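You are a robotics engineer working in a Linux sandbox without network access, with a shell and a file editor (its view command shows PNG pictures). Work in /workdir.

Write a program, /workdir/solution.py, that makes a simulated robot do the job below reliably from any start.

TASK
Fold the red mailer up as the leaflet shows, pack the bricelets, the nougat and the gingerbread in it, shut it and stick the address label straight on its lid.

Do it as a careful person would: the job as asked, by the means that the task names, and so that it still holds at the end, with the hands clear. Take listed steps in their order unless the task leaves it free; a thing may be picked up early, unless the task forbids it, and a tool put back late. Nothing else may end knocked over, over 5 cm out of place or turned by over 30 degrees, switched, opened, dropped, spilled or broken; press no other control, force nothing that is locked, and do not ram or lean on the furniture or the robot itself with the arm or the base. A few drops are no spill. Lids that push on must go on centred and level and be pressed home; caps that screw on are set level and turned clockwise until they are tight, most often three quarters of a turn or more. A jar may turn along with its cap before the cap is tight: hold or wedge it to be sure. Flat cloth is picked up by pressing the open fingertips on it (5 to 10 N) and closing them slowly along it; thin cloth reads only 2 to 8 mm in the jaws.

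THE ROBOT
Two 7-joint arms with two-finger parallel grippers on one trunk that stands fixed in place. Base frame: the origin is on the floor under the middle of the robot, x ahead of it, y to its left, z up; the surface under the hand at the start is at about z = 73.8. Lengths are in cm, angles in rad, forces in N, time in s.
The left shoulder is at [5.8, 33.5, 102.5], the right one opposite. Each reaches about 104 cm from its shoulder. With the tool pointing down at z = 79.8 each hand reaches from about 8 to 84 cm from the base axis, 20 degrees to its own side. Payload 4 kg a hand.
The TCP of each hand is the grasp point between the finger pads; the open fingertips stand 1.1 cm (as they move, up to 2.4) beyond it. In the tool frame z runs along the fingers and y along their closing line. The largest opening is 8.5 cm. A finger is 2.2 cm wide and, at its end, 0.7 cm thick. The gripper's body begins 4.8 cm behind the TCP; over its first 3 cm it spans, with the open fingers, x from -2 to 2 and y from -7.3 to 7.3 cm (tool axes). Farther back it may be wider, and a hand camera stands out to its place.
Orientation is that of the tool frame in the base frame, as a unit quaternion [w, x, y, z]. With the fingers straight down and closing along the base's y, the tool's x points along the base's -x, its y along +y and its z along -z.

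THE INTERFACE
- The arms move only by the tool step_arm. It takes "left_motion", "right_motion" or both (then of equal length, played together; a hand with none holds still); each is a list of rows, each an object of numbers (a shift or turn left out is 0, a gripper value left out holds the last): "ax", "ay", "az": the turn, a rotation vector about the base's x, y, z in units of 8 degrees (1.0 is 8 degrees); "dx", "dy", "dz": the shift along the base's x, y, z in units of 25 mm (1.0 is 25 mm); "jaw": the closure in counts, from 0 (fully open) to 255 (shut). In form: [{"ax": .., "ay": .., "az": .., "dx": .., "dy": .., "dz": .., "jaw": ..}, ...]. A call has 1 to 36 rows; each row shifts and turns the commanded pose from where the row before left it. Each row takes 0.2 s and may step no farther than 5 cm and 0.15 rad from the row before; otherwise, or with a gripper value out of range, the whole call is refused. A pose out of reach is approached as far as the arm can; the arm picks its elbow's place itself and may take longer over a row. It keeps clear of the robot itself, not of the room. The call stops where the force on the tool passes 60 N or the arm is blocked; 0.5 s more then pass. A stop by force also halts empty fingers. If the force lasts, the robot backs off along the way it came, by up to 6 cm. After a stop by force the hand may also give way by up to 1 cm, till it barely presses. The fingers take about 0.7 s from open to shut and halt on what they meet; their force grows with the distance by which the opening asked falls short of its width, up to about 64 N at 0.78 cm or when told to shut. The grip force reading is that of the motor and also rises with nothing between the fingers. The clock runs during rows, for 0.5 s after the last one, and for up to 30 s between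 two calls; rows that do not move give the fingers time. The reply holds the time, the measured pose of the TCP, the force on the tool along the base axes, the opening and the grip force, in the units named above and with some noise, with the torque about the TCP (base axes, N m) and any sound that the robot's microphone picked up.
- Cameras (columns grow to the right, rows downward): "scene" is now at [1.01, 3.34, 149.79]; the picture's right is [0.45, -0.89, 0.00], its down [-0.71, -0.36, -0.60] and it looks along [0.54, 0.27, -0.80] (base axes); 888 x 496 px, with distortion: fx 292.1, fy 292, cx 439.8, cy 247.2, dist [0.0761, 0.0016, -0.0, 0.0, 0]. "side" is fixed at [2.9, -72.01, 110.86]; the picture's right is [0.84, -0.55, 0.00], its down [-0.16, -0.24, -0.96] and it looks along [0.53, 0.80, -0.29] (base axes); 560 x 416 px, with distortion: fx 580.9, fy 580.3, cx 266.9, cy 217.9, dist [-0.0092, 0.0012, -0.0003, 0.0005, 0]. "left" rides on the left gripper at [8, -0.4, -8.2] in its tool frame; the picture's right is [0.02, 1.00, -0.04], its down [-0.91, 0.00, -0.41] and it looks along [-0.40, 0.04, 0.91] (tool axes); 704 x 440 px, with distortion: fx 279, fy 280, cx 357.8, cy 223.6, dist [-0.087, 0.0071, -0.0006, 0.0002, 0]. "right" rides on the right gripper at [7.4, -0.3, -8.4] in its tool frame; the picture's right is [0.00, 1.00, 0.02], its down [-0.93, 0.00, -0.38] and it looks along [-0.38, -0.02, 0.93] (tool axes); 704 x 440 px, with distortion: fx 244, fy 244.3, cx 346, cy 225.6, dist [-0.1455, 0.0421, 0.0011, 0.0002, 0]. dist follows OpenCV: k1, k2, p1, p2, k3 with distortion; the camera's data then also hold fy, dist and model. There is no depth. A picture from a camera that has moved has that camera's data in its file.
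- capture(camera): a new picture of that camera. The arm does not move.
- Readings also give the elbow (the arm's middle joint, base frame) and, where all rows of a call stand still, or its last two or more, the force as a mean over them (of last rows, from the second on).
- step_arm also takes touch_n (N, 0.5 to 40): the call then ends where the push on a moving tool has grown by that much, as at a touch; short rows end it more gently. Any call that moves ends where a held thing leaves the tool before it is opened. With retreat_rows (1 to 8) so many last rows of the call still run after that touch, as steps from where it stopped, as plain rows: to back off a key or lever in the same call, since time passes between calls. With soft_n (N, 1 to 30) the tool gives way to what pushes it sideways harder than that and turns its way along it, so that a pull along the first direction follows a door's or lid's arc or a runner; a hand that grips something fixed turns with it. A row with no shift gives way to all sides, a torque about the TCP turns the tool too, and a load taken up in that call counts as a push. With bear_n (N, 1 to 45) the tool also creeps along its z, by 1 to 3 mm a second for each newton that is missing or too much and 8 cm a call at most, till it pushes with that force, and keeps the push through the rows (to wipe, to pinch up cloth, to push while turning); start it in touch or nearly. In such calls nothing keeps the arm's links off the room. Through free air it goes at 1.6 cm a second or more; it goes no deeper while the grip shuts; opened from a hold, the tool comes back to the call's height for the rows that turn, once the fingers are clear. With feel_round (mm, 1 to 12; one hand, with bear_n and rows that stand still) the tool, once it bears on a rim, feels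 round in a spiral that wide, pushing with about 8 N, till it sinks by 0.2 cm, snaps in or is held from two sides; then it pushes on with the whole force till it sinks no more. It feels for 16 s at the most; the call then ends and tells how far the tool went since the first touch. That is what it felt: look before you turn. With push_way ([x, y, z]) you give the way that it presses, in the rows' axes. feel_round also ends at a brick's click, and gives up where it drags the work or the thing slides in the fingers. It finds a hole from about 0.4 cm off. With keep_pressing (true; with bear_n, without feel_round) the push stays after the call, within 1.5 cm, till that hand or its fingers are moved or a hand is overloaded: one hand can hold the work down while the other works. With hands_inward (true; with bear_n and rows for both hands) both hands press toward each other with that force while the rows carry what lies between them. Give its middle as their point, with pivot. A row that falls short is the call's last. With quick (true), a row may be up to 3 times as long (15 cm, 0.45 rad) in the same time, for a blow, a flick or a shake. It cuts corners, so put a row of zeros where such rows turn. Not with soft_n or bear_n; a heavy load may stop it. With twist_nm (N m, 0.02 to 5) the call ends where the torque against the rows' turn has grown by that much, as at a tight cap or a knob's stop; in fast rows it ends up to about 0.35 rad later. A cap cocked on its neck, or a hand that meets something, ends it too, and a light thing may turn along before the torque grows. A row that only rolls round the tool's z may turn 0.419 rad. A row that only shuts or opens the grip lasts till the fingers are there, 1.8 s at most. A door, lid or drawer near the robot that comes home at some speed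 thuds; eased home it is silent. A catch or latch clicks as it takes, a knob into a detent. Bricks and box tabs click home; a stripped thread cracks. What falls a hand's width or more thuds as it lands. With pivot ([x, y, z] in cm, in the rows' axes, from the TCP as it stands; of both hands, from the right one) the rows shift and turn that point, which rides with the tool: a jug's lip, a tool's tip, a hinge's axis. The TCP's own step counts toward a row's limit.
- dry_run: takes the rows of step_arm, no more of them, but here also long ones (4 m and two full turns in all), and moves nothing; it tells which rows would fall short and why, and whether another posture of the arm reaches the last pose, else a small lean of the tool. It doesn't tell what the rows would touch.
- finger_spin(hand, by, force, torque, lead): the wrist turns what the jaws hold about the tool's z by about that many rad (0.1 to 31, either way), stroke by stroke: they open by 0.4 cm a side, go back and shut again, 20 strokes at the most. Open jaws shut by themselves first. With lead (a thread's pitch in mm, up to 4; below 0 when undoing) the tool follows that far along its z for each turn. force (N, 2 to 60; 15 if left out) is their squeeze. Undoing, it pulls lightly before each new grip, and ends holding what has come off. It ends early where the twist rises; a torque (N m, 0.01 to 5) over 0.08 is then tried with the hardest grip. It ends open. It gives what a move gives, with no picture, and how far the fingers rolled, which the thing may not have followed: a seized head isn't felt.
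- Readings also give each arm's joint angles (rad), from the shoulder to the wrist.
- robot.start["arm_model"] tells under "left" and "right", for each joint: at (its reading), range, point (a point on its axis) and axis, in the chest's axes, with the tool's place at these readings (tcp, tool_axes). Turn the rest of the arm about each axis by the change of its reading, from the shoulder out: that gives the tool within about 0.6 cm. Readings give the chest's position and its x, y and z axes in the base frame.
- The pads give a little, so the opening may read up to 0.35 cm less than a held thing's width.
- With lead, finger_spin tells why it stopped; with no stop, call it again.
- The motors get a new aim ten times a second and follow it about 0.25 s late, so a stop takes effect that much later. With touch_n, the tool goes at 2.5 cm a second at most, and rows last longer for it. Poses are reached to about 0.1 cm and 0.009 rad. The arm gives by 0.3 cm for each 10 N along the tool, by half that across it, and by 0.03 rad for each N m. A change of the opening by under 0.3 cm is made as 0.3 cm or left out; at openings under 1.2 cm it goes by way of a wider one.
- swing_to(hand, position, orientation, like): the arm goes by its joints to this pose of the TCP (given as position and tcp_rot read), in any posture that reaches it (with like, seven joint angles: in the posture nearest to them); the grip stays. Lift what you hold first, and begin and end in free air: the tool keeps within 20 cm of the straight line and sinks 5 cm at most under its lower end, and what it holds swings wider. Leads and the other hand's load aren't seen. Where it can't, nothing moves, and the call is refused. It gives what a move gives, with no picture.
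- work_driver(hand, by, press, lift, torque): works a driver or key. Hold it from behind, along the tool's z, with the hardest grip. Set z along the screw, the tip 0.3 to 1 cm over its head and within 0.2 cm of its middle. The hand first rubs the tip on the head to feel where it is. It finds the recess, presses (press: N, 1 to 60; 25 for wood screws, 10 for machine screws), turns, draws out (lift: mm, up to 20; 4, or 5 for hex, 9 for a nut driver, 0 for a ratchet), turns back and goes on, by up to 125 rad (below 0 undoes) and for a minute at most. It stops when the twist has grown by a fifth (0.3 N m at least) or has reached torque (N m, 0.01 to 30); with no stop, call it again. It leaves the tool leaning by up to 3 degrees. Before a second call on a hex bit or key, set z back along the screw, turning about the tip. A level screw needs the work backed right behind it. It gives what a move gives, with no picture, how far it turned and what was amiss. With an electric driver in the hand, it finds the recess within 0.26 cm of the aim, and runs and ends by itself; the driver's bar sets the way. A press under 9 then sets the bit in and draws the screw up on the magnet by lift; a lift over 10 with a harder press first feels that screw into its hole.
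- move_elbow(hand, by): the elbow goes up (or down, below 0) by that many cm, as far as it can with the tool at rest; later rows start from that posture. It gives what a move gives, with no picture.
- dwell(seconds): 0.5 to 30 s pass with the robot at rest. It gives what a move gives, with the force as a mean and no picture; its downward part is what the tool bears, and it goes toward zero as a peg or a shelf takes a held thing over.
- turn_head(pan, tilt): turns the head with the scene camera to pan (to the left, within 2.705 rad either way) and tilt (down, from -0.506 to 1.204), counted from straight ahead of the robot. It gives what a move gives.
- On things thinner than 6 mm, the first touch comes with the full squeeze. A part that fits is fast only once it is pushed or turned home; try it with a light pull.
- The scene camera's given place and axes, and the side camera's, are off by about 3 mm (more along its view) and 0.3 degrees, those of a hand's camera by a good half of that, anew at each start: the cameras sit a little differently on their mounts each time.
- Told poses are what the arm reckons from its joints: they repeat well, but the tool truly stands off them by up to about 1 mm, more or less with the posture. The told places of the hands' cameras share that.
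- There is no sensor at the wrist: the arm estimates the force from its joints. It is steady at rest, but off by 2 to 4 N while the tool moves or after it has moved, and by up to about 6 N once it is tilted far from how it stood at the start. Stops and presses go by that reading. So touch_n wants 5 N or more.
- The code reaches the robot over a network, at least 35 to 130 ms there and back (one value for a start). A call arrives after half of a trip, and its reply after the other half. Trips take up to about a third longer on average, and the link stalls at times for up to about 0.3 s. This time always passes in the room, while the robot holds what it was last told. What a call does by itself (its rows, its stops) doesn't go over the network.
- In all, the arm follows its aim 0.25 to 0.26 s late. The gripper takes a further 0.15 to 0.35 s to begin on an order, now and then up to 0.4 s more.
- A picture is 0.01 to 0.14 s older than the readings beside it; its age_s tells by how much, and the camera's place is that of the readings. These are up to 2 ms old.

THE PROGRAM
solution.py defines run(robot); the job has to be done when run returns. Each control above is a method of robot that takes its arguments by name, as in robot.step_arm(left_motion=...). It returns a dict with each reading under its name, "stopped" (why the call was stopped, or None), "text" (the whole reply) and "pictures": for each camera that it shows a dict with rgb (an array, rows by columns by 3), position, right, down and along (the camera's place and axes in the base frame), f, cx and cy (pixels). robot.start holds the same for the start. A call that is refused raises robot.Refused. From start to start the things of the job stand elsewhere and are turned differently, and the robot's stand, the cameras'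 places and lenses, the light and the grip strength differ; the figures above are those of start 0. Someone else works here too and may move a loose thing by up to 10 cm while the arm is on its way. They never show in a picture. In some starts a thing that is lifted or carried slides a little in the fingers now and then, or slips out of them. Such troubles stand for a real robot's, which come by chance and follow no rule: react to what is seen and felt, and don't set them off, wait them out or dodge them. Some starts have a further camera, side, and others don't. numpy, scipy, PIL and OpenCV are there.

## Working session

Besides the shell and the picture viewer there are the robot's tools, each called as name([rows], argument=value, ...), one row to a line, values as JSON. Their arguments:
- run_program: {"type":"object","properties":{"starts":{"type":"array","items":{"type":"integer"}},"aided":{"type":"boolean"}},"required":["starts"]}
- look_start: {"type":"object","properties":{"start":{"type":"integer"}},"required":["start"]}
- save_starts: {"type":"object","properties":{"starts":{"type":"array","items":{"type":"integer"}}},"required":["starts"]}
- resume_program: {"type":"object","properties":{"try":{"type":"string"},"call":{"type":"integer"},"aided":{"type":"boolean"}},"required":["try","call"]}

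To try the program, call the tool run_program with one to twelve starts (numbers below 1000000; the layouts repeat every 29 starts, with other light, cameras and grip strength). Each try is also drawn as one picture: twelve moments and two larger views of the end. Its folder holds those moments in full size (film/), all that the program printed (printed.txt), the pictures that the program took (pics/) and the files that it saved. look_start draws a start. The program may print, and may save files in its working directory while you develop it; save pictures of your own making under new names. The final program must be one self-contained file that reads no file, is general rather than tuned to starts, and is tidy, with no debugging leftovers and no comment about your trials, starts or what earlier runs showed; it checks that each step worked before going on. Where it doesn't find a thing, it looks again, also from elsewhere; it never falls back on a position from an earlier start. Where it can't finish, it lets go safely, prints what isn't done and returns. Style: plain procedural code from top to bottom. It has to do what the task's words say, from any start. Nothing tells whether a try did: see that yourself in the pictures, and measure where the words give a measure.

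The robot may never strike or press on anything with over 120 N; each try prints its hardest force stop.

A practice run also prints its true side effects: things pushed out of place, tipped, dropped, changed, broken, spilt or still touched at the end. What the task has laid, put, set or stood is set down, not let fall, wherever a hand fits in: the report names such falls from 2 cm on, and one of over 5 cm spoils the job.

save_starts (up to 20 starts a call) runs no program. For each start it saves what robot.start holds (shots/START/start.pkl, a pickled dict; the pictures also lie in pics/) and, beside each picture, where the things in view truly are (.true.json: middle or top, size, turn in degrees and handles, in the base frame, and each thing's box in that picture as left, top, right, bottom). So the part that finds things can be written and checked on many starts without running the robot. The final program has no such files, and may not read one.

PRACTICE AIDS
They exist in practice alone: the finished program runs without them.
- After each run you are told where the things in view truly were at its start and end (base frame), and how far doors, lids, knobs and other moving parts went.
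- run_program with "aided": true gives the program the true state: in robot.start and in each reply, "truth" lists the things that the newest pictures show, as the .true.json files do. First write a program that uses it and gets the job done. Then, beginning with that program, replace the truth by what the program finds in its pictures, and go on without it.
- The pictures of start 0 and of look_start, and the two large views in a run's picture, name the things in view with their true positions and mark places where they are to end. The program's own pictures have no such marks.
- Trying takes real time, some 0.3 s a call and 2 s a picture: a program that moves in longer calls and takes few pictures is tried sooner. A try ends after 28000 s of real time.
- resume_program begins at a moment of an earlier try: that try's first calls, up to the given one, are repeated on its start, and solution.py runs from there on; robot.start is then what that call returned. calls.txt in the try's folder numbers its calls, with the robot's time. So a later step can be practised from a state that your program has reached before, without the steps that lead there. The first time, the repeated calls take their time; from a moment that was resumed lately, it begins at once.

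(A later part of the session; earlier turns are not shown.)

```bash
cd /workdir && cat src/b_vision.py src/c_find.py
```

```text
# ---------------------------------------------------------------- seeing

def robot_spheres():
    """Spheres (x, y, z, radius) that cover both arms."""
    spheres = []
    for side in SIDES:
        tcp, tool = pose(side)
        half, tip = gap(side) / 2, finger_length(gap(side))
        parts = [(0, 0, -7, 3.2), (0, 0, -11, 4.6), (-3.5, 0, -10.3, 3.5), (8.4, 0, -10, 3), (5, 0, -16, 6.3)]
        parts += [(0, 0, z, 5.3) for z in span(-16, -31, 4)]
        for k in (-1, 1):
            parts += [(0, k * (half + 0.6), tip - back, 1.5) for back in (0.8, 2, 3.2)]
            parts += [(0, k * (half + 1.6), tip - 5.2, 2.6), (0, k * (4 + half / 5), -6.3, 3.1)]
        spheres += [(*(tcp + tool @ part[:3]), part[3]) for part in np.array(parts)]
        elbow = vec(*state.readings[HAND[side] + "_elbow"])
        for end in (tcp - 31 * tool[:, 2], shoulder(side)):
            spheres += [(*point, 6) for point in np.linspace(elbow, end, 10)]
    return np.array(spheres)


def look(*cameras):
    """New pictures, each with its camera's name and the arms' places."""
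    views = []
    for camera in cameras:
        name = HAND.get(camera, camera)
        view = dict(state.robot.capture(camera=name)["pictures"][name])
        view.update(name=name, rgb=np.asarray(view["rgb"], np.float32), spheres=robot_spheres())
        views.append(view)
    return views


def camera_pose(view, mounts):
    """The camera's place and axes, corrected for how it sits on its mount."""
    error = vec(*[mounts.get((view["name"], k), 0) for k in range(6)])
    axes = unit([view["right"], view["down"], view["along"]]).T
    return vec(*view["position"]) + axes @ error[:3], axes @ cv2.Rodrigues(np.radians(error[3:]))[0]


def sample(view, image, points):
    """An image's values at points of the camera frame, and whether they lie inside the picture."""
    depth = np.maximum(points[..., 2], 1e-3)
    x, y = points[..., 0] / depth, points[..., 1] / depth
    k1, k2, p1, p2, k3 = view.get("dist", np.zeros(5))
    r = np.minimum(x * x + y * y, 9)
    gain = 1 + r * (k1 + r * (k2 + r * k3))
    column = view["cx"] + view["f"] * (x * gain + 2 * p1 * x * y + p2 * (r + 2 * x * x))
    line = view["cy"] + view.get("fy", view["f"]) * (y * gain + p1 * (r + 2 * y * y) + 2 * p2 * x * y)
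    inside = (r < 3) & (1 + r * (3 * k1 + r * (5 * k2 + r * 7 * k3)) > 0.2)
    inside &= (column > 1) & (column < image.shape[1] - 2) & (line > 1) & (line < image.shape[0] - 2)
    return map_coordinates(image, [line, column], order=1, mode="nearest"), inside


def hidden(view, points):
    """Whether an arm stands before these points of the camera frame."""
    eye, axes = camera_pose(view, state.mounts)
    centres, radii = (view["spheres"][:, :3] - eye) @ axes, view["spheres"][:, 3]
    tangents = (centres ** 2).sum(1) - radii ** 2
    along = unit(points) @ centres.T
    nearer = along - radii < np.linalg.norm(points, axis=-1, keepdims=True)
    return ((tangents > 4) & (along > 0) & (along ** 2 > tangents) & nearer).any(-1)


def seen_at(view, image, points):
    """An image's values at points of the base frame; zero where the camera cannot see them."""
    eye, axes = camera_pose(view, state.mounts)
    points = (points - eye) @ axes
    values, inside = sample(view, image, points)
    return values * (inside & ~hidden(view, points))


def edges_in(view, polygons, mounts):
    """The polygons' edges in the camera frame: starts, ends, and inward normals of their planes of sight."""
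    eye, axes = camera_pose(view, mounts)
    starts = (np.vstack(polygons) - eye) @ axes
    ends = (np.vstack([part for p in polygons for part in (p[1:], p[:1])]) - eye) @ axes
    middles = (np.repeat([p.mean(0) for p in polygons], [len(p) for p in polygons], 0) - eye) @ axes
    normals = unit(np.cross(starts, ends))
    return starts, ends, normals * np.sign((normals * middles).sum(1, keepdims=True))


def covered(points, polygons, normals):
    """Whether the lines of sight through these points meet one of the convex polygons."""
    within = normals @ points.T > 0
    return np.any([part.all(0) for part in np.split(within, np.cumsum([len(p) for p in polygons])[:-1])], 0)


def match_area(views, colour, shape, guesses, spread, reach):
    """Moves a shape until it covers most of its colour and least of anything else."""
    middle = np.vstack(shape(guesses[0])).mean(0)
    grid = np.stack(np.meshgrid(*[np.linspace(-reach, reach, 81)] * 2), -1).reshape(-1, 2)
    samples = []
    for view in views:
        eye, axes = camera_pose(view, state.mounts)
        centre = (middle - eye) @ axes
        points = centre + grid @ frame(centre, (1, 0.4, 0))[:, :2].T
        values, inside = sample(view, colour(view), points)
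        inside &= ~hidden(view, 1.5 * points)
        samples.append((points[inside], values[inside]))

    def worth(place, guess):
        polygons = shape(place)
        total = -sum(((place[key] - guess[key]) / spread[key]) ** 2 for key in spread)
        for view, (points, values) in zip(views, samples):
            total += values[covered(points, polygons, edges_in(view, polygons, state.mounts)[2])].sum()
        return total

    results = []
    for guess in sorted(guesses, key=lambda g: -worth(g, g))[:3]:
        place, best = guess, worth(guess, guess)
        for size in (1, 1, 0.5, 0.5, 0.25, 0.25, 0.12):
            for key in spread:
                for sign in (-1, 1):
                    while True:
                        trial = {**place, key: place[key] + sign * size * spread[key]}
                        value = worth(trial, guess)
                        if value <= best:
                            break
                        place, best = trial, value
        results.append((best, place))
    return max(results, key=lambda result: result[0])[1]


def outline_offsets(view, image, polygons, mounts, reach):
    """Points along a shape's outline (edge, part of it, outward direction), and how far outside them its colour ends."""
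    starts, ends, normals = edges_in(view, polygons, mounts)
    counts = np.ceil(np.linalg.norm(ends - starts, axis=1) / 0.7).astype(int)
    edge = np.repeat(np.arange(len(counts)), counts)
    part = np.concatenate([(np.arange(n) + 0.5) / n for n in counts])[:, None]
    points, outward = starts[edge] + part * (ends - starts)[edge], -normals[edge]
    free = covered(points - 0.4 * outward, polygons, normals) & sample(view, image, points)[1]
    for away in (0.1, 0.7):
        free &= ~covered(points + away * outward, polygons, normals) & ~hidden(view, points + away * outward)
    points, outward = points[free], outward[free]
    steps = span(-reach - 0.5, reach + 0.5, 0.05)
    profiles, inside = sample(view, image, points[:, None] + steps[:, None] * outward[:, None])
    falls = np.maximum(-gaussian_filter1d(profiles, 2, order=1), 0) * inside
    peaks = steps[np.argmax(falls / (1 + (steps / reach) ** 2), 1)]
    falls = falls * (abs(steps - peaks[:, None]) < 0.45)
    offsets = falls @ steps / (falls.sum(1) + 1e-9)
    return edge[free], part[free], outward, np.where(falls.sum(1) > 0.6, offsets, np.inf)


def match_outline(views, colour, shape, guess, spread, reaches=(1.5, 1.0, 0.6, 0.4)):
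    """Lays a shape's outline exactly on its colour's edges. 'fit' is the share of the outline found there."""
    images = [colour(view) for view in views]
    place, keys = dict(guess), list(spread)
    for reach in reaches:
        trials = [place] + [{**place, key: place[key] + 0.01 * spread[key]} for key in keys]
        shapes = [shape(trial) for trial in trials]
        slopes, offsets = [], []
        for view, image in zip(views, images):
            edge, part, outward, offset = outline_offsets(view, image, shapes[0], {**state.mounts, **place}, reach)
            edges = [edges_in(view, polygons, {**state.mounts, **trial}) for trial, polygons in zip(trials, shapes)]
            moved = np.array([((a + part * (b - a)) * outward).sum(1) for a, b in ((e[0][edge], e[1][edge]) for e in edges)])
            slopes.append(100 * (moved[1:] - moved[0]).T)
            offsets.append(offset)
        slopes, offsets = np.vstack(slopes), np.concatenate(offsets)
        count = len(offsets)
        slopes, offsets = slopes[np.isfinite(offsets)], offsets[np.isfinite(offsets)]
        strayed = vec(*[(place[key] - guess[key]) / spread[key] for key in keys])
        change = np.zeros(len(keys))
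        for _ in range(6):
            weights = 10 / (1 + ((offsets - slopes @ change) / (0.6 * reach)) ** 2) ** 2
            change = np.linalg.solve((slopes.T * weights) @ slopes + np.eye(len(keys)), (slopes.T * weights) @ offsets - strayed)
        place.update({key: place[key] + step * spread[key] for key, step in zip(keys, change)})
        place["fit"] = (abs(offsets - slopes @ change) < 0.3).sum() / max(count, 20)
    return place


def placed(place, points):
    return np.asarray(points, float) @ turn(UP, place["yaw"]).T + vec(place["x"], place["y"], place["z"])


def shifted(place, shift, **changes):
    return {**place, **dict(zip("xyz", placed(place, shift))), **changes}


def apart(a, b):
    return np.hypot(a["x"] - b["x"], a["y"] - b["y"])


def rectangle(place):
    u, v = place["length"] / 2, place["width"] / 2
    return [placed(place, [(-u, -v, 0), (u, -v, 0), (u, v, 0), (-u, v, 0)])]


def level(z):
    """A half-centimetre grid of points over the table, at height z."""
    return np.stack(np.meshgrid(span(15, 95, 0.5), span(-70, 70, 0.5), [z]), -1)[:, :, 0]


def densest(points, values, size):
    """The point of such a grid with the highest values round it."""
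    x, y, z = points.reshape(-1, 3)[np.argmax(cv2.GaussianBlur(values.astype(np.float32), (0, 0), 2 * size))]
    return {"x": x, "y": y, "z": z}


def ratio(a, b, middle, width):
    """From -1 to 1 as a / b passes the middle value."""
    return np.clip(np.log((a + 3) / (b + 3) / middle) / width, -1, 1)


def channels(view):
    return cv2.split(cv2.GaussianBlur(view["rgb"], (0, 0), 0.6))


def red(view):
    r, g, _ = channels(view)
    return ratio(r, g, 1.66, 0.25)


def green(view):
    r, g, b = channels(view)
    return np.minimum(ratio(g, r, 1.1, 0.15), ratio(g, b, 1.0, 0.1))


def blue(view):
    r, g, b = channels(view)
    return np.minimum(ratio(b, r, 1.2, 0.3), ratio(b, g, 1.02, 0.15))


def pale_at(place):
    """The colour of a pale rectangle: nearer in brightness to its inside than to what lies round it."""
    def pale(view):
        _, g, b = channels(view)
        corners = rectangle(place)[0]
        rim = np.vstack([np.linspace(a, b, 20) for a, b in zip(corners, np.roll(corners, 1, 0))]) - corners.mean(0)
        inner = seen_at(view, g + b, corners.mean(0) + 0.7 * rim)
        outer = seen_at(view, g + b, corners.mean(0) + rim + 3 * unit(rim))
        inner, outer = np.percentile(inner, 80) + 1, np.percentile(outer, 80) + 1
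        return ratio(g + b, max(inner, 1.2 * outer) + outer, 0.5, 0.12)
    return pale


# ---------------------------------------------------------------- the mailer's shape

def across(*rows):
    """A symmetric outline from its right half."""
    return list(rows) + [(-u, v) for u, v in reversed(rows)]


def mailer_panels():
    """Each panel of the flat blank: the panel it hangs on, a point and the axis of its crease, its outline."""
    panels = {
        "floor": (None, (0, 0), X, across((9.3, -5.85), (9.3, 5.85))),
        "front": ("floor", (0, -5.85), -X, across((9.07, -12.95), (9.07, -5.85))),
        "back": ("floor", (0, 5.85), X, across((9.07, 5.85), (9.07, 13.05))),
        "lid": ("back", (0, 13.05), X, across((8.5, 13.05), (8.5, 24.45))),
        "tuck": ("lid", (0, 24.45), X, across((8.05, 24.45), (8, 29.3), (7.45, 30.6), (6.1, 31.15))),
    }
    ear = [(9.07, 6.1), (14.45, 6.2), (14.45, 11.25), (11.9, 12.7), (9.07, 12.85)]
    wing = [(8.5, 13.3), (10.3, 13.65), (12.55, 15.15), (14.8, 18), (14.8, 21.7), (8.5, 24.1)]
    for side in SIDES:
        for name, parent, u, outline in (
                ("front ear", "front", 9.07, [(u, -v) for u, v in ear]),
                ("back ear", "back", 9.07, ear),
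                ("wing", "lid", 8.5, wing),
                ("outer", "floor", 9.3, [(9.3, -5.85), (16.5, -5.85), (16.5, 5.85), (9.3, 5.85)]),
                ("top", ("outer", side), 16.5, [(16.5, -5.6), (17, -5.6), (17, 5.6), (16.5, 5.6)]),
                ("inner", ("top", side), 17, [(17, -5.6), (24, -5.25), (24, 5.25), (17, 5.6)])):
            panels[name, side] = (parent, (side * u, 0), -side * Y, [(side * a, b) for a, b in outline])
    return {name: (parent, vec(*point, CARD / 2), axis, np.array([(*p, CARD / 2) for p in outline]))
            for name, (parent, point, axis, outline) in panels.items()}


PANELS = mailer_panels()


def mailer(place):
    """The panels' outlines in the base frame, for a place and the creases' angles."""
    poses = {None: (turn(UP, place["yaw"]), vec(place["x"], place["y"], place["z"]))}
    polygons = []
    for name, (parent, point, axis, outline) in PANELS.items():
        axes, origin = poses[parent]
        folded = axes @ turn(axis, place.get(name, 0))
        poses[name] = folded, origin + (axes - folded) @ point
        polygons.append(outline @ folded.T + poses[name][1])
    return polygons


# ---------------------------------------------------------------- finding things

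CARTONS = {"bricelets": (12.5, 5.2), "nougat": (11.5, 4.0), "gingerbread": (10.0, 5.5)}
COLOURS = {"nougat": green, "gingerbread": blue}
CARTON_HEIGHT = 1.6
FEEDER_HEIGHT = 7.5
BAND = 1.7


def local(place, points):
    """Base-frame points in a place's own frame."""
    return (np.asarray(points) - placed(place, (0, 0, 0))) @ turn(UP, place["yaw"])


def on_table(points):
    """Whether points lie over the table's free part, in front of the leaflet."""
    points = local(state.edge, points)
    return (abs(points[..., 0]) < 54) & (points[..., 1] > 0) & (points[..., 1] < 44 + 6 * (abs(points[..., 0]) > 28))


def paleness(view, points):
    """How much brighter than the table round it each grid point is."""
    _, g, b = channels(view)
    bright = seen_at(view, (g + b) / 2, points)
    usable = on_table(points) & (bright > 0) & (seen_at(view, red(view), points) < -0.5)
    weight = usable.astype(np.float32)
    for _ in range(3):
        table = cv2.GaussianBlur(bright * weight, (0, 0), 16) / (cv2.GaussianBlur(weight, (0, 0), 16) + 1e-6) + 1
        weight = (usable & (abs(bright / table - 1) < 0.2)).astype(np.float32)
    return np.where(usable, bright / table - 1, 0)


def find_blank(view):
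    points = level(state.table)
    spot = densest(points, np.maximum(seen_at(view, red(view), points), 0), 9)
    guesses = [{**spot, "x": spot["x"] + 5 * sin(yaw), "y": spot["y"] - 5 * cos(yaw), "yaw": yaw, **dict.fromkeys(PANELS, 0)}
               for yaw in range(-270, 90, 15)]
    spread = {"x": 3, "y": 3, "yaw": 10}
    return match_outline([view], red, mailer, match_area([view], red, mailer, guesses, spread, 40), {**spread, "z": 1})
< truncated lines 320-349 >
...(0, 180, 15)]
    return measure_carton(name, view, match_area([view], colour, rectangle, guesses, {"x": 2, "y": 2, "yaw": 10}, 12))


def measure_carton(name, view, guess):
    colour = COLOURS.get(name) or pale_at(guess)
    place = match_outline([view], colour, rectangle, guess, {"x": 1, "y": 1, "yaw": 10, "length": 0.8, "width": 0.4})
    a, b, c, d = rectangle(place)[0]
    filled = (seen_at(view, colour(view), np.linspace(np.linspace(a, b, 25), np.linspace(d, c, 25), 15)) > 0).mean()
    sized = np.allclose((place["length"], place["width"]), CARTONS[name], rtol=0.1, atol=1.2)
    return {**place, "fit": place["fit"] * (filled > 0.3) * sized}


def spot_label(view):
    """The label's white part, found with the red band and the dark feeder behind it."""
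    points = level(state.table + FEEDER_HEIGHT)
    pale = np.clip(paleness(view, points), -0.5, 0.5).astype(np.float32)
    redness = (seen_at(view, red(view), points) > 0).astype(np.float32)
    offsets = np.stack(np.meshgrid(span(-12, 12, 0.5), span(-12, 12, 0.5), [0]), -1)[:, :, 0]
    results = []
    for yaw in range(-180, 1, 6):
        u, v, _ = np.moveaxis(offsets @ turn(UP, yaw), -1, 0)
        white, band, feeder = [1.0 * ((abs(u) < 5) & (v > a) & (v < b)) for a, b in ((-3.7, 3.7), (3.7, 5.5), (5.5, 10))]
        scores = cv2.filter2D(pale, -1, white - feeder) + cv2.filter2D(redness, -1, 2 * band - feeder)
        results.append((scores.max(), yaw, *points.reshape(-1, 3)[np.argmax(scores)]))
    _, yaw, x, y, z = max(results)
    return measure_label([view], {"x": x, "y": y, "z": z, "yaw": yaw, "length": 10, "width": 9.1 - BAND})


def measure_label(views, guess):
    spread = {"x": 2, "y": 2, "yaw": 20}
    place = match_area(views, pale_at(guess), rectangle, [guess], spread, 12)
    return match_outline(views, pale_at(place), rectangle, place, {**spread, "z": 0.05, "length": 0.2, "width": 0.2})
```

```bash
cd /workdir && dev/lg 064 46 4 | head -60; echo; dev/lg 064 42 4 | head -40
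```

```text
STEP 4 set_back () call 67 t 135.1  
#68 set_back:1125 R(20.5 0.9 0.6) g0.00/72.1 F(0 -2 -1) | (0.1 0.3 0.1) 0 fw=90
#69 press:239 R(20.5 1.0 0.1) g0.00/72.1 F(0 1 5) | (0.1 0.3 0.1) 0 fw=90
#70 press:239 R(20.5 1.0 0.1) g0.00/72.1 F(1 -2 12) | (0.1 0.4 0.1) 0 fw=90
#71 press:239 R(20.4 1.0 0.1) g0.00/72.6 F(2 -2 16) | (0.1 0.4 0.1) 0 fw=90
#72 leave_front:1065 L(-4.9 -5.6 4.4) g4.00/0.1 F(1 0 0) | (0.0 0.8 0.1) -1 bw=51 fw=70
#73 leave_front:1066 L(-7.9 -5.6 12.4) g4.00/0.1 F(0 1 -1) | (0.0 1.1 0.1) -2 fw=37
#74 set_back:1128 L(-10.0 17.7 8.2) g0.00/68.2 F(-6 3 4) | (2.4 1.0 0.1) -5 llw=3
#75 set_back:1129 L(-4.5 1.0 2.2) g0.00/69.0 F(0 2 3) | (2.5 -2.6 0.1) 7 bw=139 lbe=-2 llw=8
#76 set_back:1131 L(-4.6 1.0 2.2) g0.00/68.4 F(0 1 3) R(20.4 1.1 0.0) g0.00/71.4 F(0 -1 14) | (2.5 -2.6 0.1) 7 bw=138 lbe=-2 llw=8
#77 set_back:1134 L(-9.6 11.3 11.9) g0.00/68.6 F(0 0 1) | (2.5 -2.7 0.1) 7 llw=8
#78 set_back:1135 L(-20.9 -2.9 12.9) g0.00/67.9 F(1 0 0) | (2.5 -2.7 0.1) 7 llw=8
#79 set_back:1136 R(18.5 1.2 0.6) g8.53/0.1 F(-1 0 2) | (2.8 -2.8 0.1) 7 bw=72 llw=8
#80 press:239 R(18.5 1.2 0.1) g8.53/0.3 F(1 0 4) | (2.8 -2.8 0.1) 7 bw=72 llw=8
#81 press:239 R(18.5 1.3 0.0) g8.56/0.8 F(3 -2 14) | (2.8 -2.7 0.1) 7 bw=72 llw=8
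#82 press:239 R(18.5 1.4 0.0) g8.56/1.6 F(3 -2 18) | (2.7 -2.7 0.1) 7 bw=72 llw=8
#83 press:239 R(18.5 1.3 0.0) g8.56/1.6 F(2 -1 20) | (2.7 -2.7 0.1) 7 bw=72 llw=8
=box x=49.83 y=-2.89 yaw=-83.5 back=72.8 lid=-1.8 tuck=0.9 front=37.7 fit=0.96 | (0.1 0.1 0.1) 0 bw=72 llw=8
#86 hook_front:1074 L(-5.9 -15.1 2.0) g0.00/68.1 F(1 -1 0) | (0.1 0.1 0.1) 0 bw=72 fw=37
#87 hook_front:1075 L(-6.0 -3.5 4.0) g0.00/68.1 F(-1 -1 1) | (0.1 0.3 0.1) -1 fw=126
#88 hook_front:1076 L(-6.1 -12.1 9.5) g0.00/67.9 F(0 0 0) | (0.1 0.3 0.1) -1 bw=72 fw=62
#89 pinch_front:1053 L(-5.0 -8.0 4.2) g8.53/0.0 F(1 1 0) | (0.1 0.3 0.1) -1 fw=62
#90 pinch_front:1055 L(-4.9 -5.9 4.3) g0.19/88.8 F(3 1 0) | (0.0 0.1 0.1) 0 fw=90
#91 pinch_front:1056 L(-4.9 -5.9 4.3) g0.19/88.2 F(3 1 0) R(16.1 2.3 0.0) g8.56/2.1 F(1 -1 21) | (0.0 -0.0 0.1) 0 fw=90
#92 set_back:1141 R(16.3 2.1 6.9) g8.53/0.0 F(-1 0 0) | (0.1 -0.1 0.1) 0 fw=90
STEP 5 first_side () call 92 t 187.6  

STEP 4 set_back () call 61 t 120.7  
#62 set_back:1125 R(20.5 1.1 0.6) g0.00/17.5 F(-1 0 0) | (-0.1 0.2 0.1) 0 fw=90
#63 press:239 R(20.5 1.1 0.2) g0.00/17.0 F(0 -2 5) | (-0.1 0.2 0.1) 0 fw=90
#64 press:239 R(20.5 1.1 0.2) g0.00/17.7 F(1 -4 13) | (-0.1 0.2 0.1) 0 fw=90
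#65 press:239 R(20.5 1.1 0.2) g0.00/17.6 F(2 -5 16) | (-0.1 0.2 0.1) 0 fw=90
#66 leave_front:1065 L(-5.1 -5.7 4.3) g4.00/0.5 F(-1 -1 2) | (-0.1 0.2 0.1) 0 fw=73
#67 leave_front:1066 L(-8.1 -5.7 12.5) g4.00/0.0 F(0 -1 1) | (-0.1 0.4 0.1) 0 fw=35
#68 set_back:1128 L(-9.9 17.6 8.5) g0.00/17.1 F(-7 2 6) | (0.0 0.4 0.1) 0 bw=49 llw=8
#69 set_back:1129 L(-4.7 1.6 3.3) g0.00/12.1 F(-4 5 18) | (0.0 0.4 0.1) 0 bw=150 fw=35 lbe=-10 lid=2 rbe=-10
#70 set_back:1131 L(-4.7 1.4 2.8) g0.00/17.1 F(-3 4 10) R(20.5 1.1 0.2) g0.00/17.2 F(2 -4 16) | (0.0 0.4 0.1) 0 bw=155 fw=35 lbe=-31 lid=2 rbe=-31
#71 set_back:1131 L(-4.7 1.3 2.6) g0.00/17.8 F(-2 4 7) R(20.5 1.1 0.2) g0.00/17.5 F(1 -4 16) | (0.0 0.4 0.1) 0 bw=157 fw=35 lbe=-43 lid=2 rbe=-43
#72 set_back:1134 L(-9.5 11.4 12.1) g0.00/17.0 F(-1 -2 3) | (0.0 0.4 0.1) 0 lbe=-19 rbe=-19
#73 set_back:1135 L(-21.0 -3.0 13.0) g0.00/17.2 F(-1 1 2) | (0.0 0.4 0.1) 0 rbe=-19
#74 set_back:1136 R(18.4 1.2 0.5) g8.53/0.1 F(0 0 -1) | (-0.8 0.4 0.1) 0 rbe=-19
#75 press:239 R(18.4 1.2 0.2) g8.56/0.2 F(1 0 6) | (-0.8 0.4 0.1) 0 rbe=-19
#76 press:239 R(18.4 1.2 0.1) g8.56/1.2 F(1 -2 14) | (-0.8 0.4 0.1) 0 rbe=-19
#77 press:239 R(18.4 1.2 0.1) g8.56/0.7 F(2 -4 20) | (-0.8 0.4 0.1) 0 rbe=-19
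=box x=53.18 y=-1.63 yaw=-90.3 back=96.5 lid=-4.8 tuck=2.7 front=35.9 fit=0.90 | (-0.0 0.0 0.1) 0 rbe=-19
#80 hook_front:1074 L(-6.0 -15.1 2.0) g0.00/17.2 F(0 1 2) | (-0.0 0.0 0.1) 0 fw=35 rbe=-19
#81 hook_front:1075 L(-6.0 -3.5 4.1) g0.00/17.6 F(2 -2 1) | (-0.0 0.0 0.1) 0 bw=93 fw=128 lbe=-19 rbe=-19
#82 hook_front:1076 L(-6.0 -12.1 9.5) g0.00/16.8 F(1 0 -1) | (-0.0 0.0 0.1) 0 fw=62 rbe=-19
#83 pinch_front:1053 L(-5.0 -8.0 4.2) g8.53/0.0 F(0 0 2) | (-0.0 0.0 0.1) 0 bw=93 fw=62 rbe=-19
#84 pinch_front:1055 L(-5.0 -5.8 4.3) g0.19/16.1 F(0 -1 1) | (-0.0 0.0 0.1) 0 bw=93 fw=90 rbe=-19
#85 pinch_front:1056 L(-5.0 -5.8 4.3) g0.19/16.2 F(0 -1 1) R(19.1 1.1 0.1) g8.56/0.0 F(2 -3 20) | (-0.0 0.0 0.1) 0 bw=93 fw=90 rbe=-19
#86 set_back:1141 R(19.2 0.9 7.0) g8.53/0.0 F(0 0 0) | (-0.0 0.1 0.1) 0 bw=93 fw=90 rbe=-19
STEP 5 first_side () call 86 t 177.2  
```

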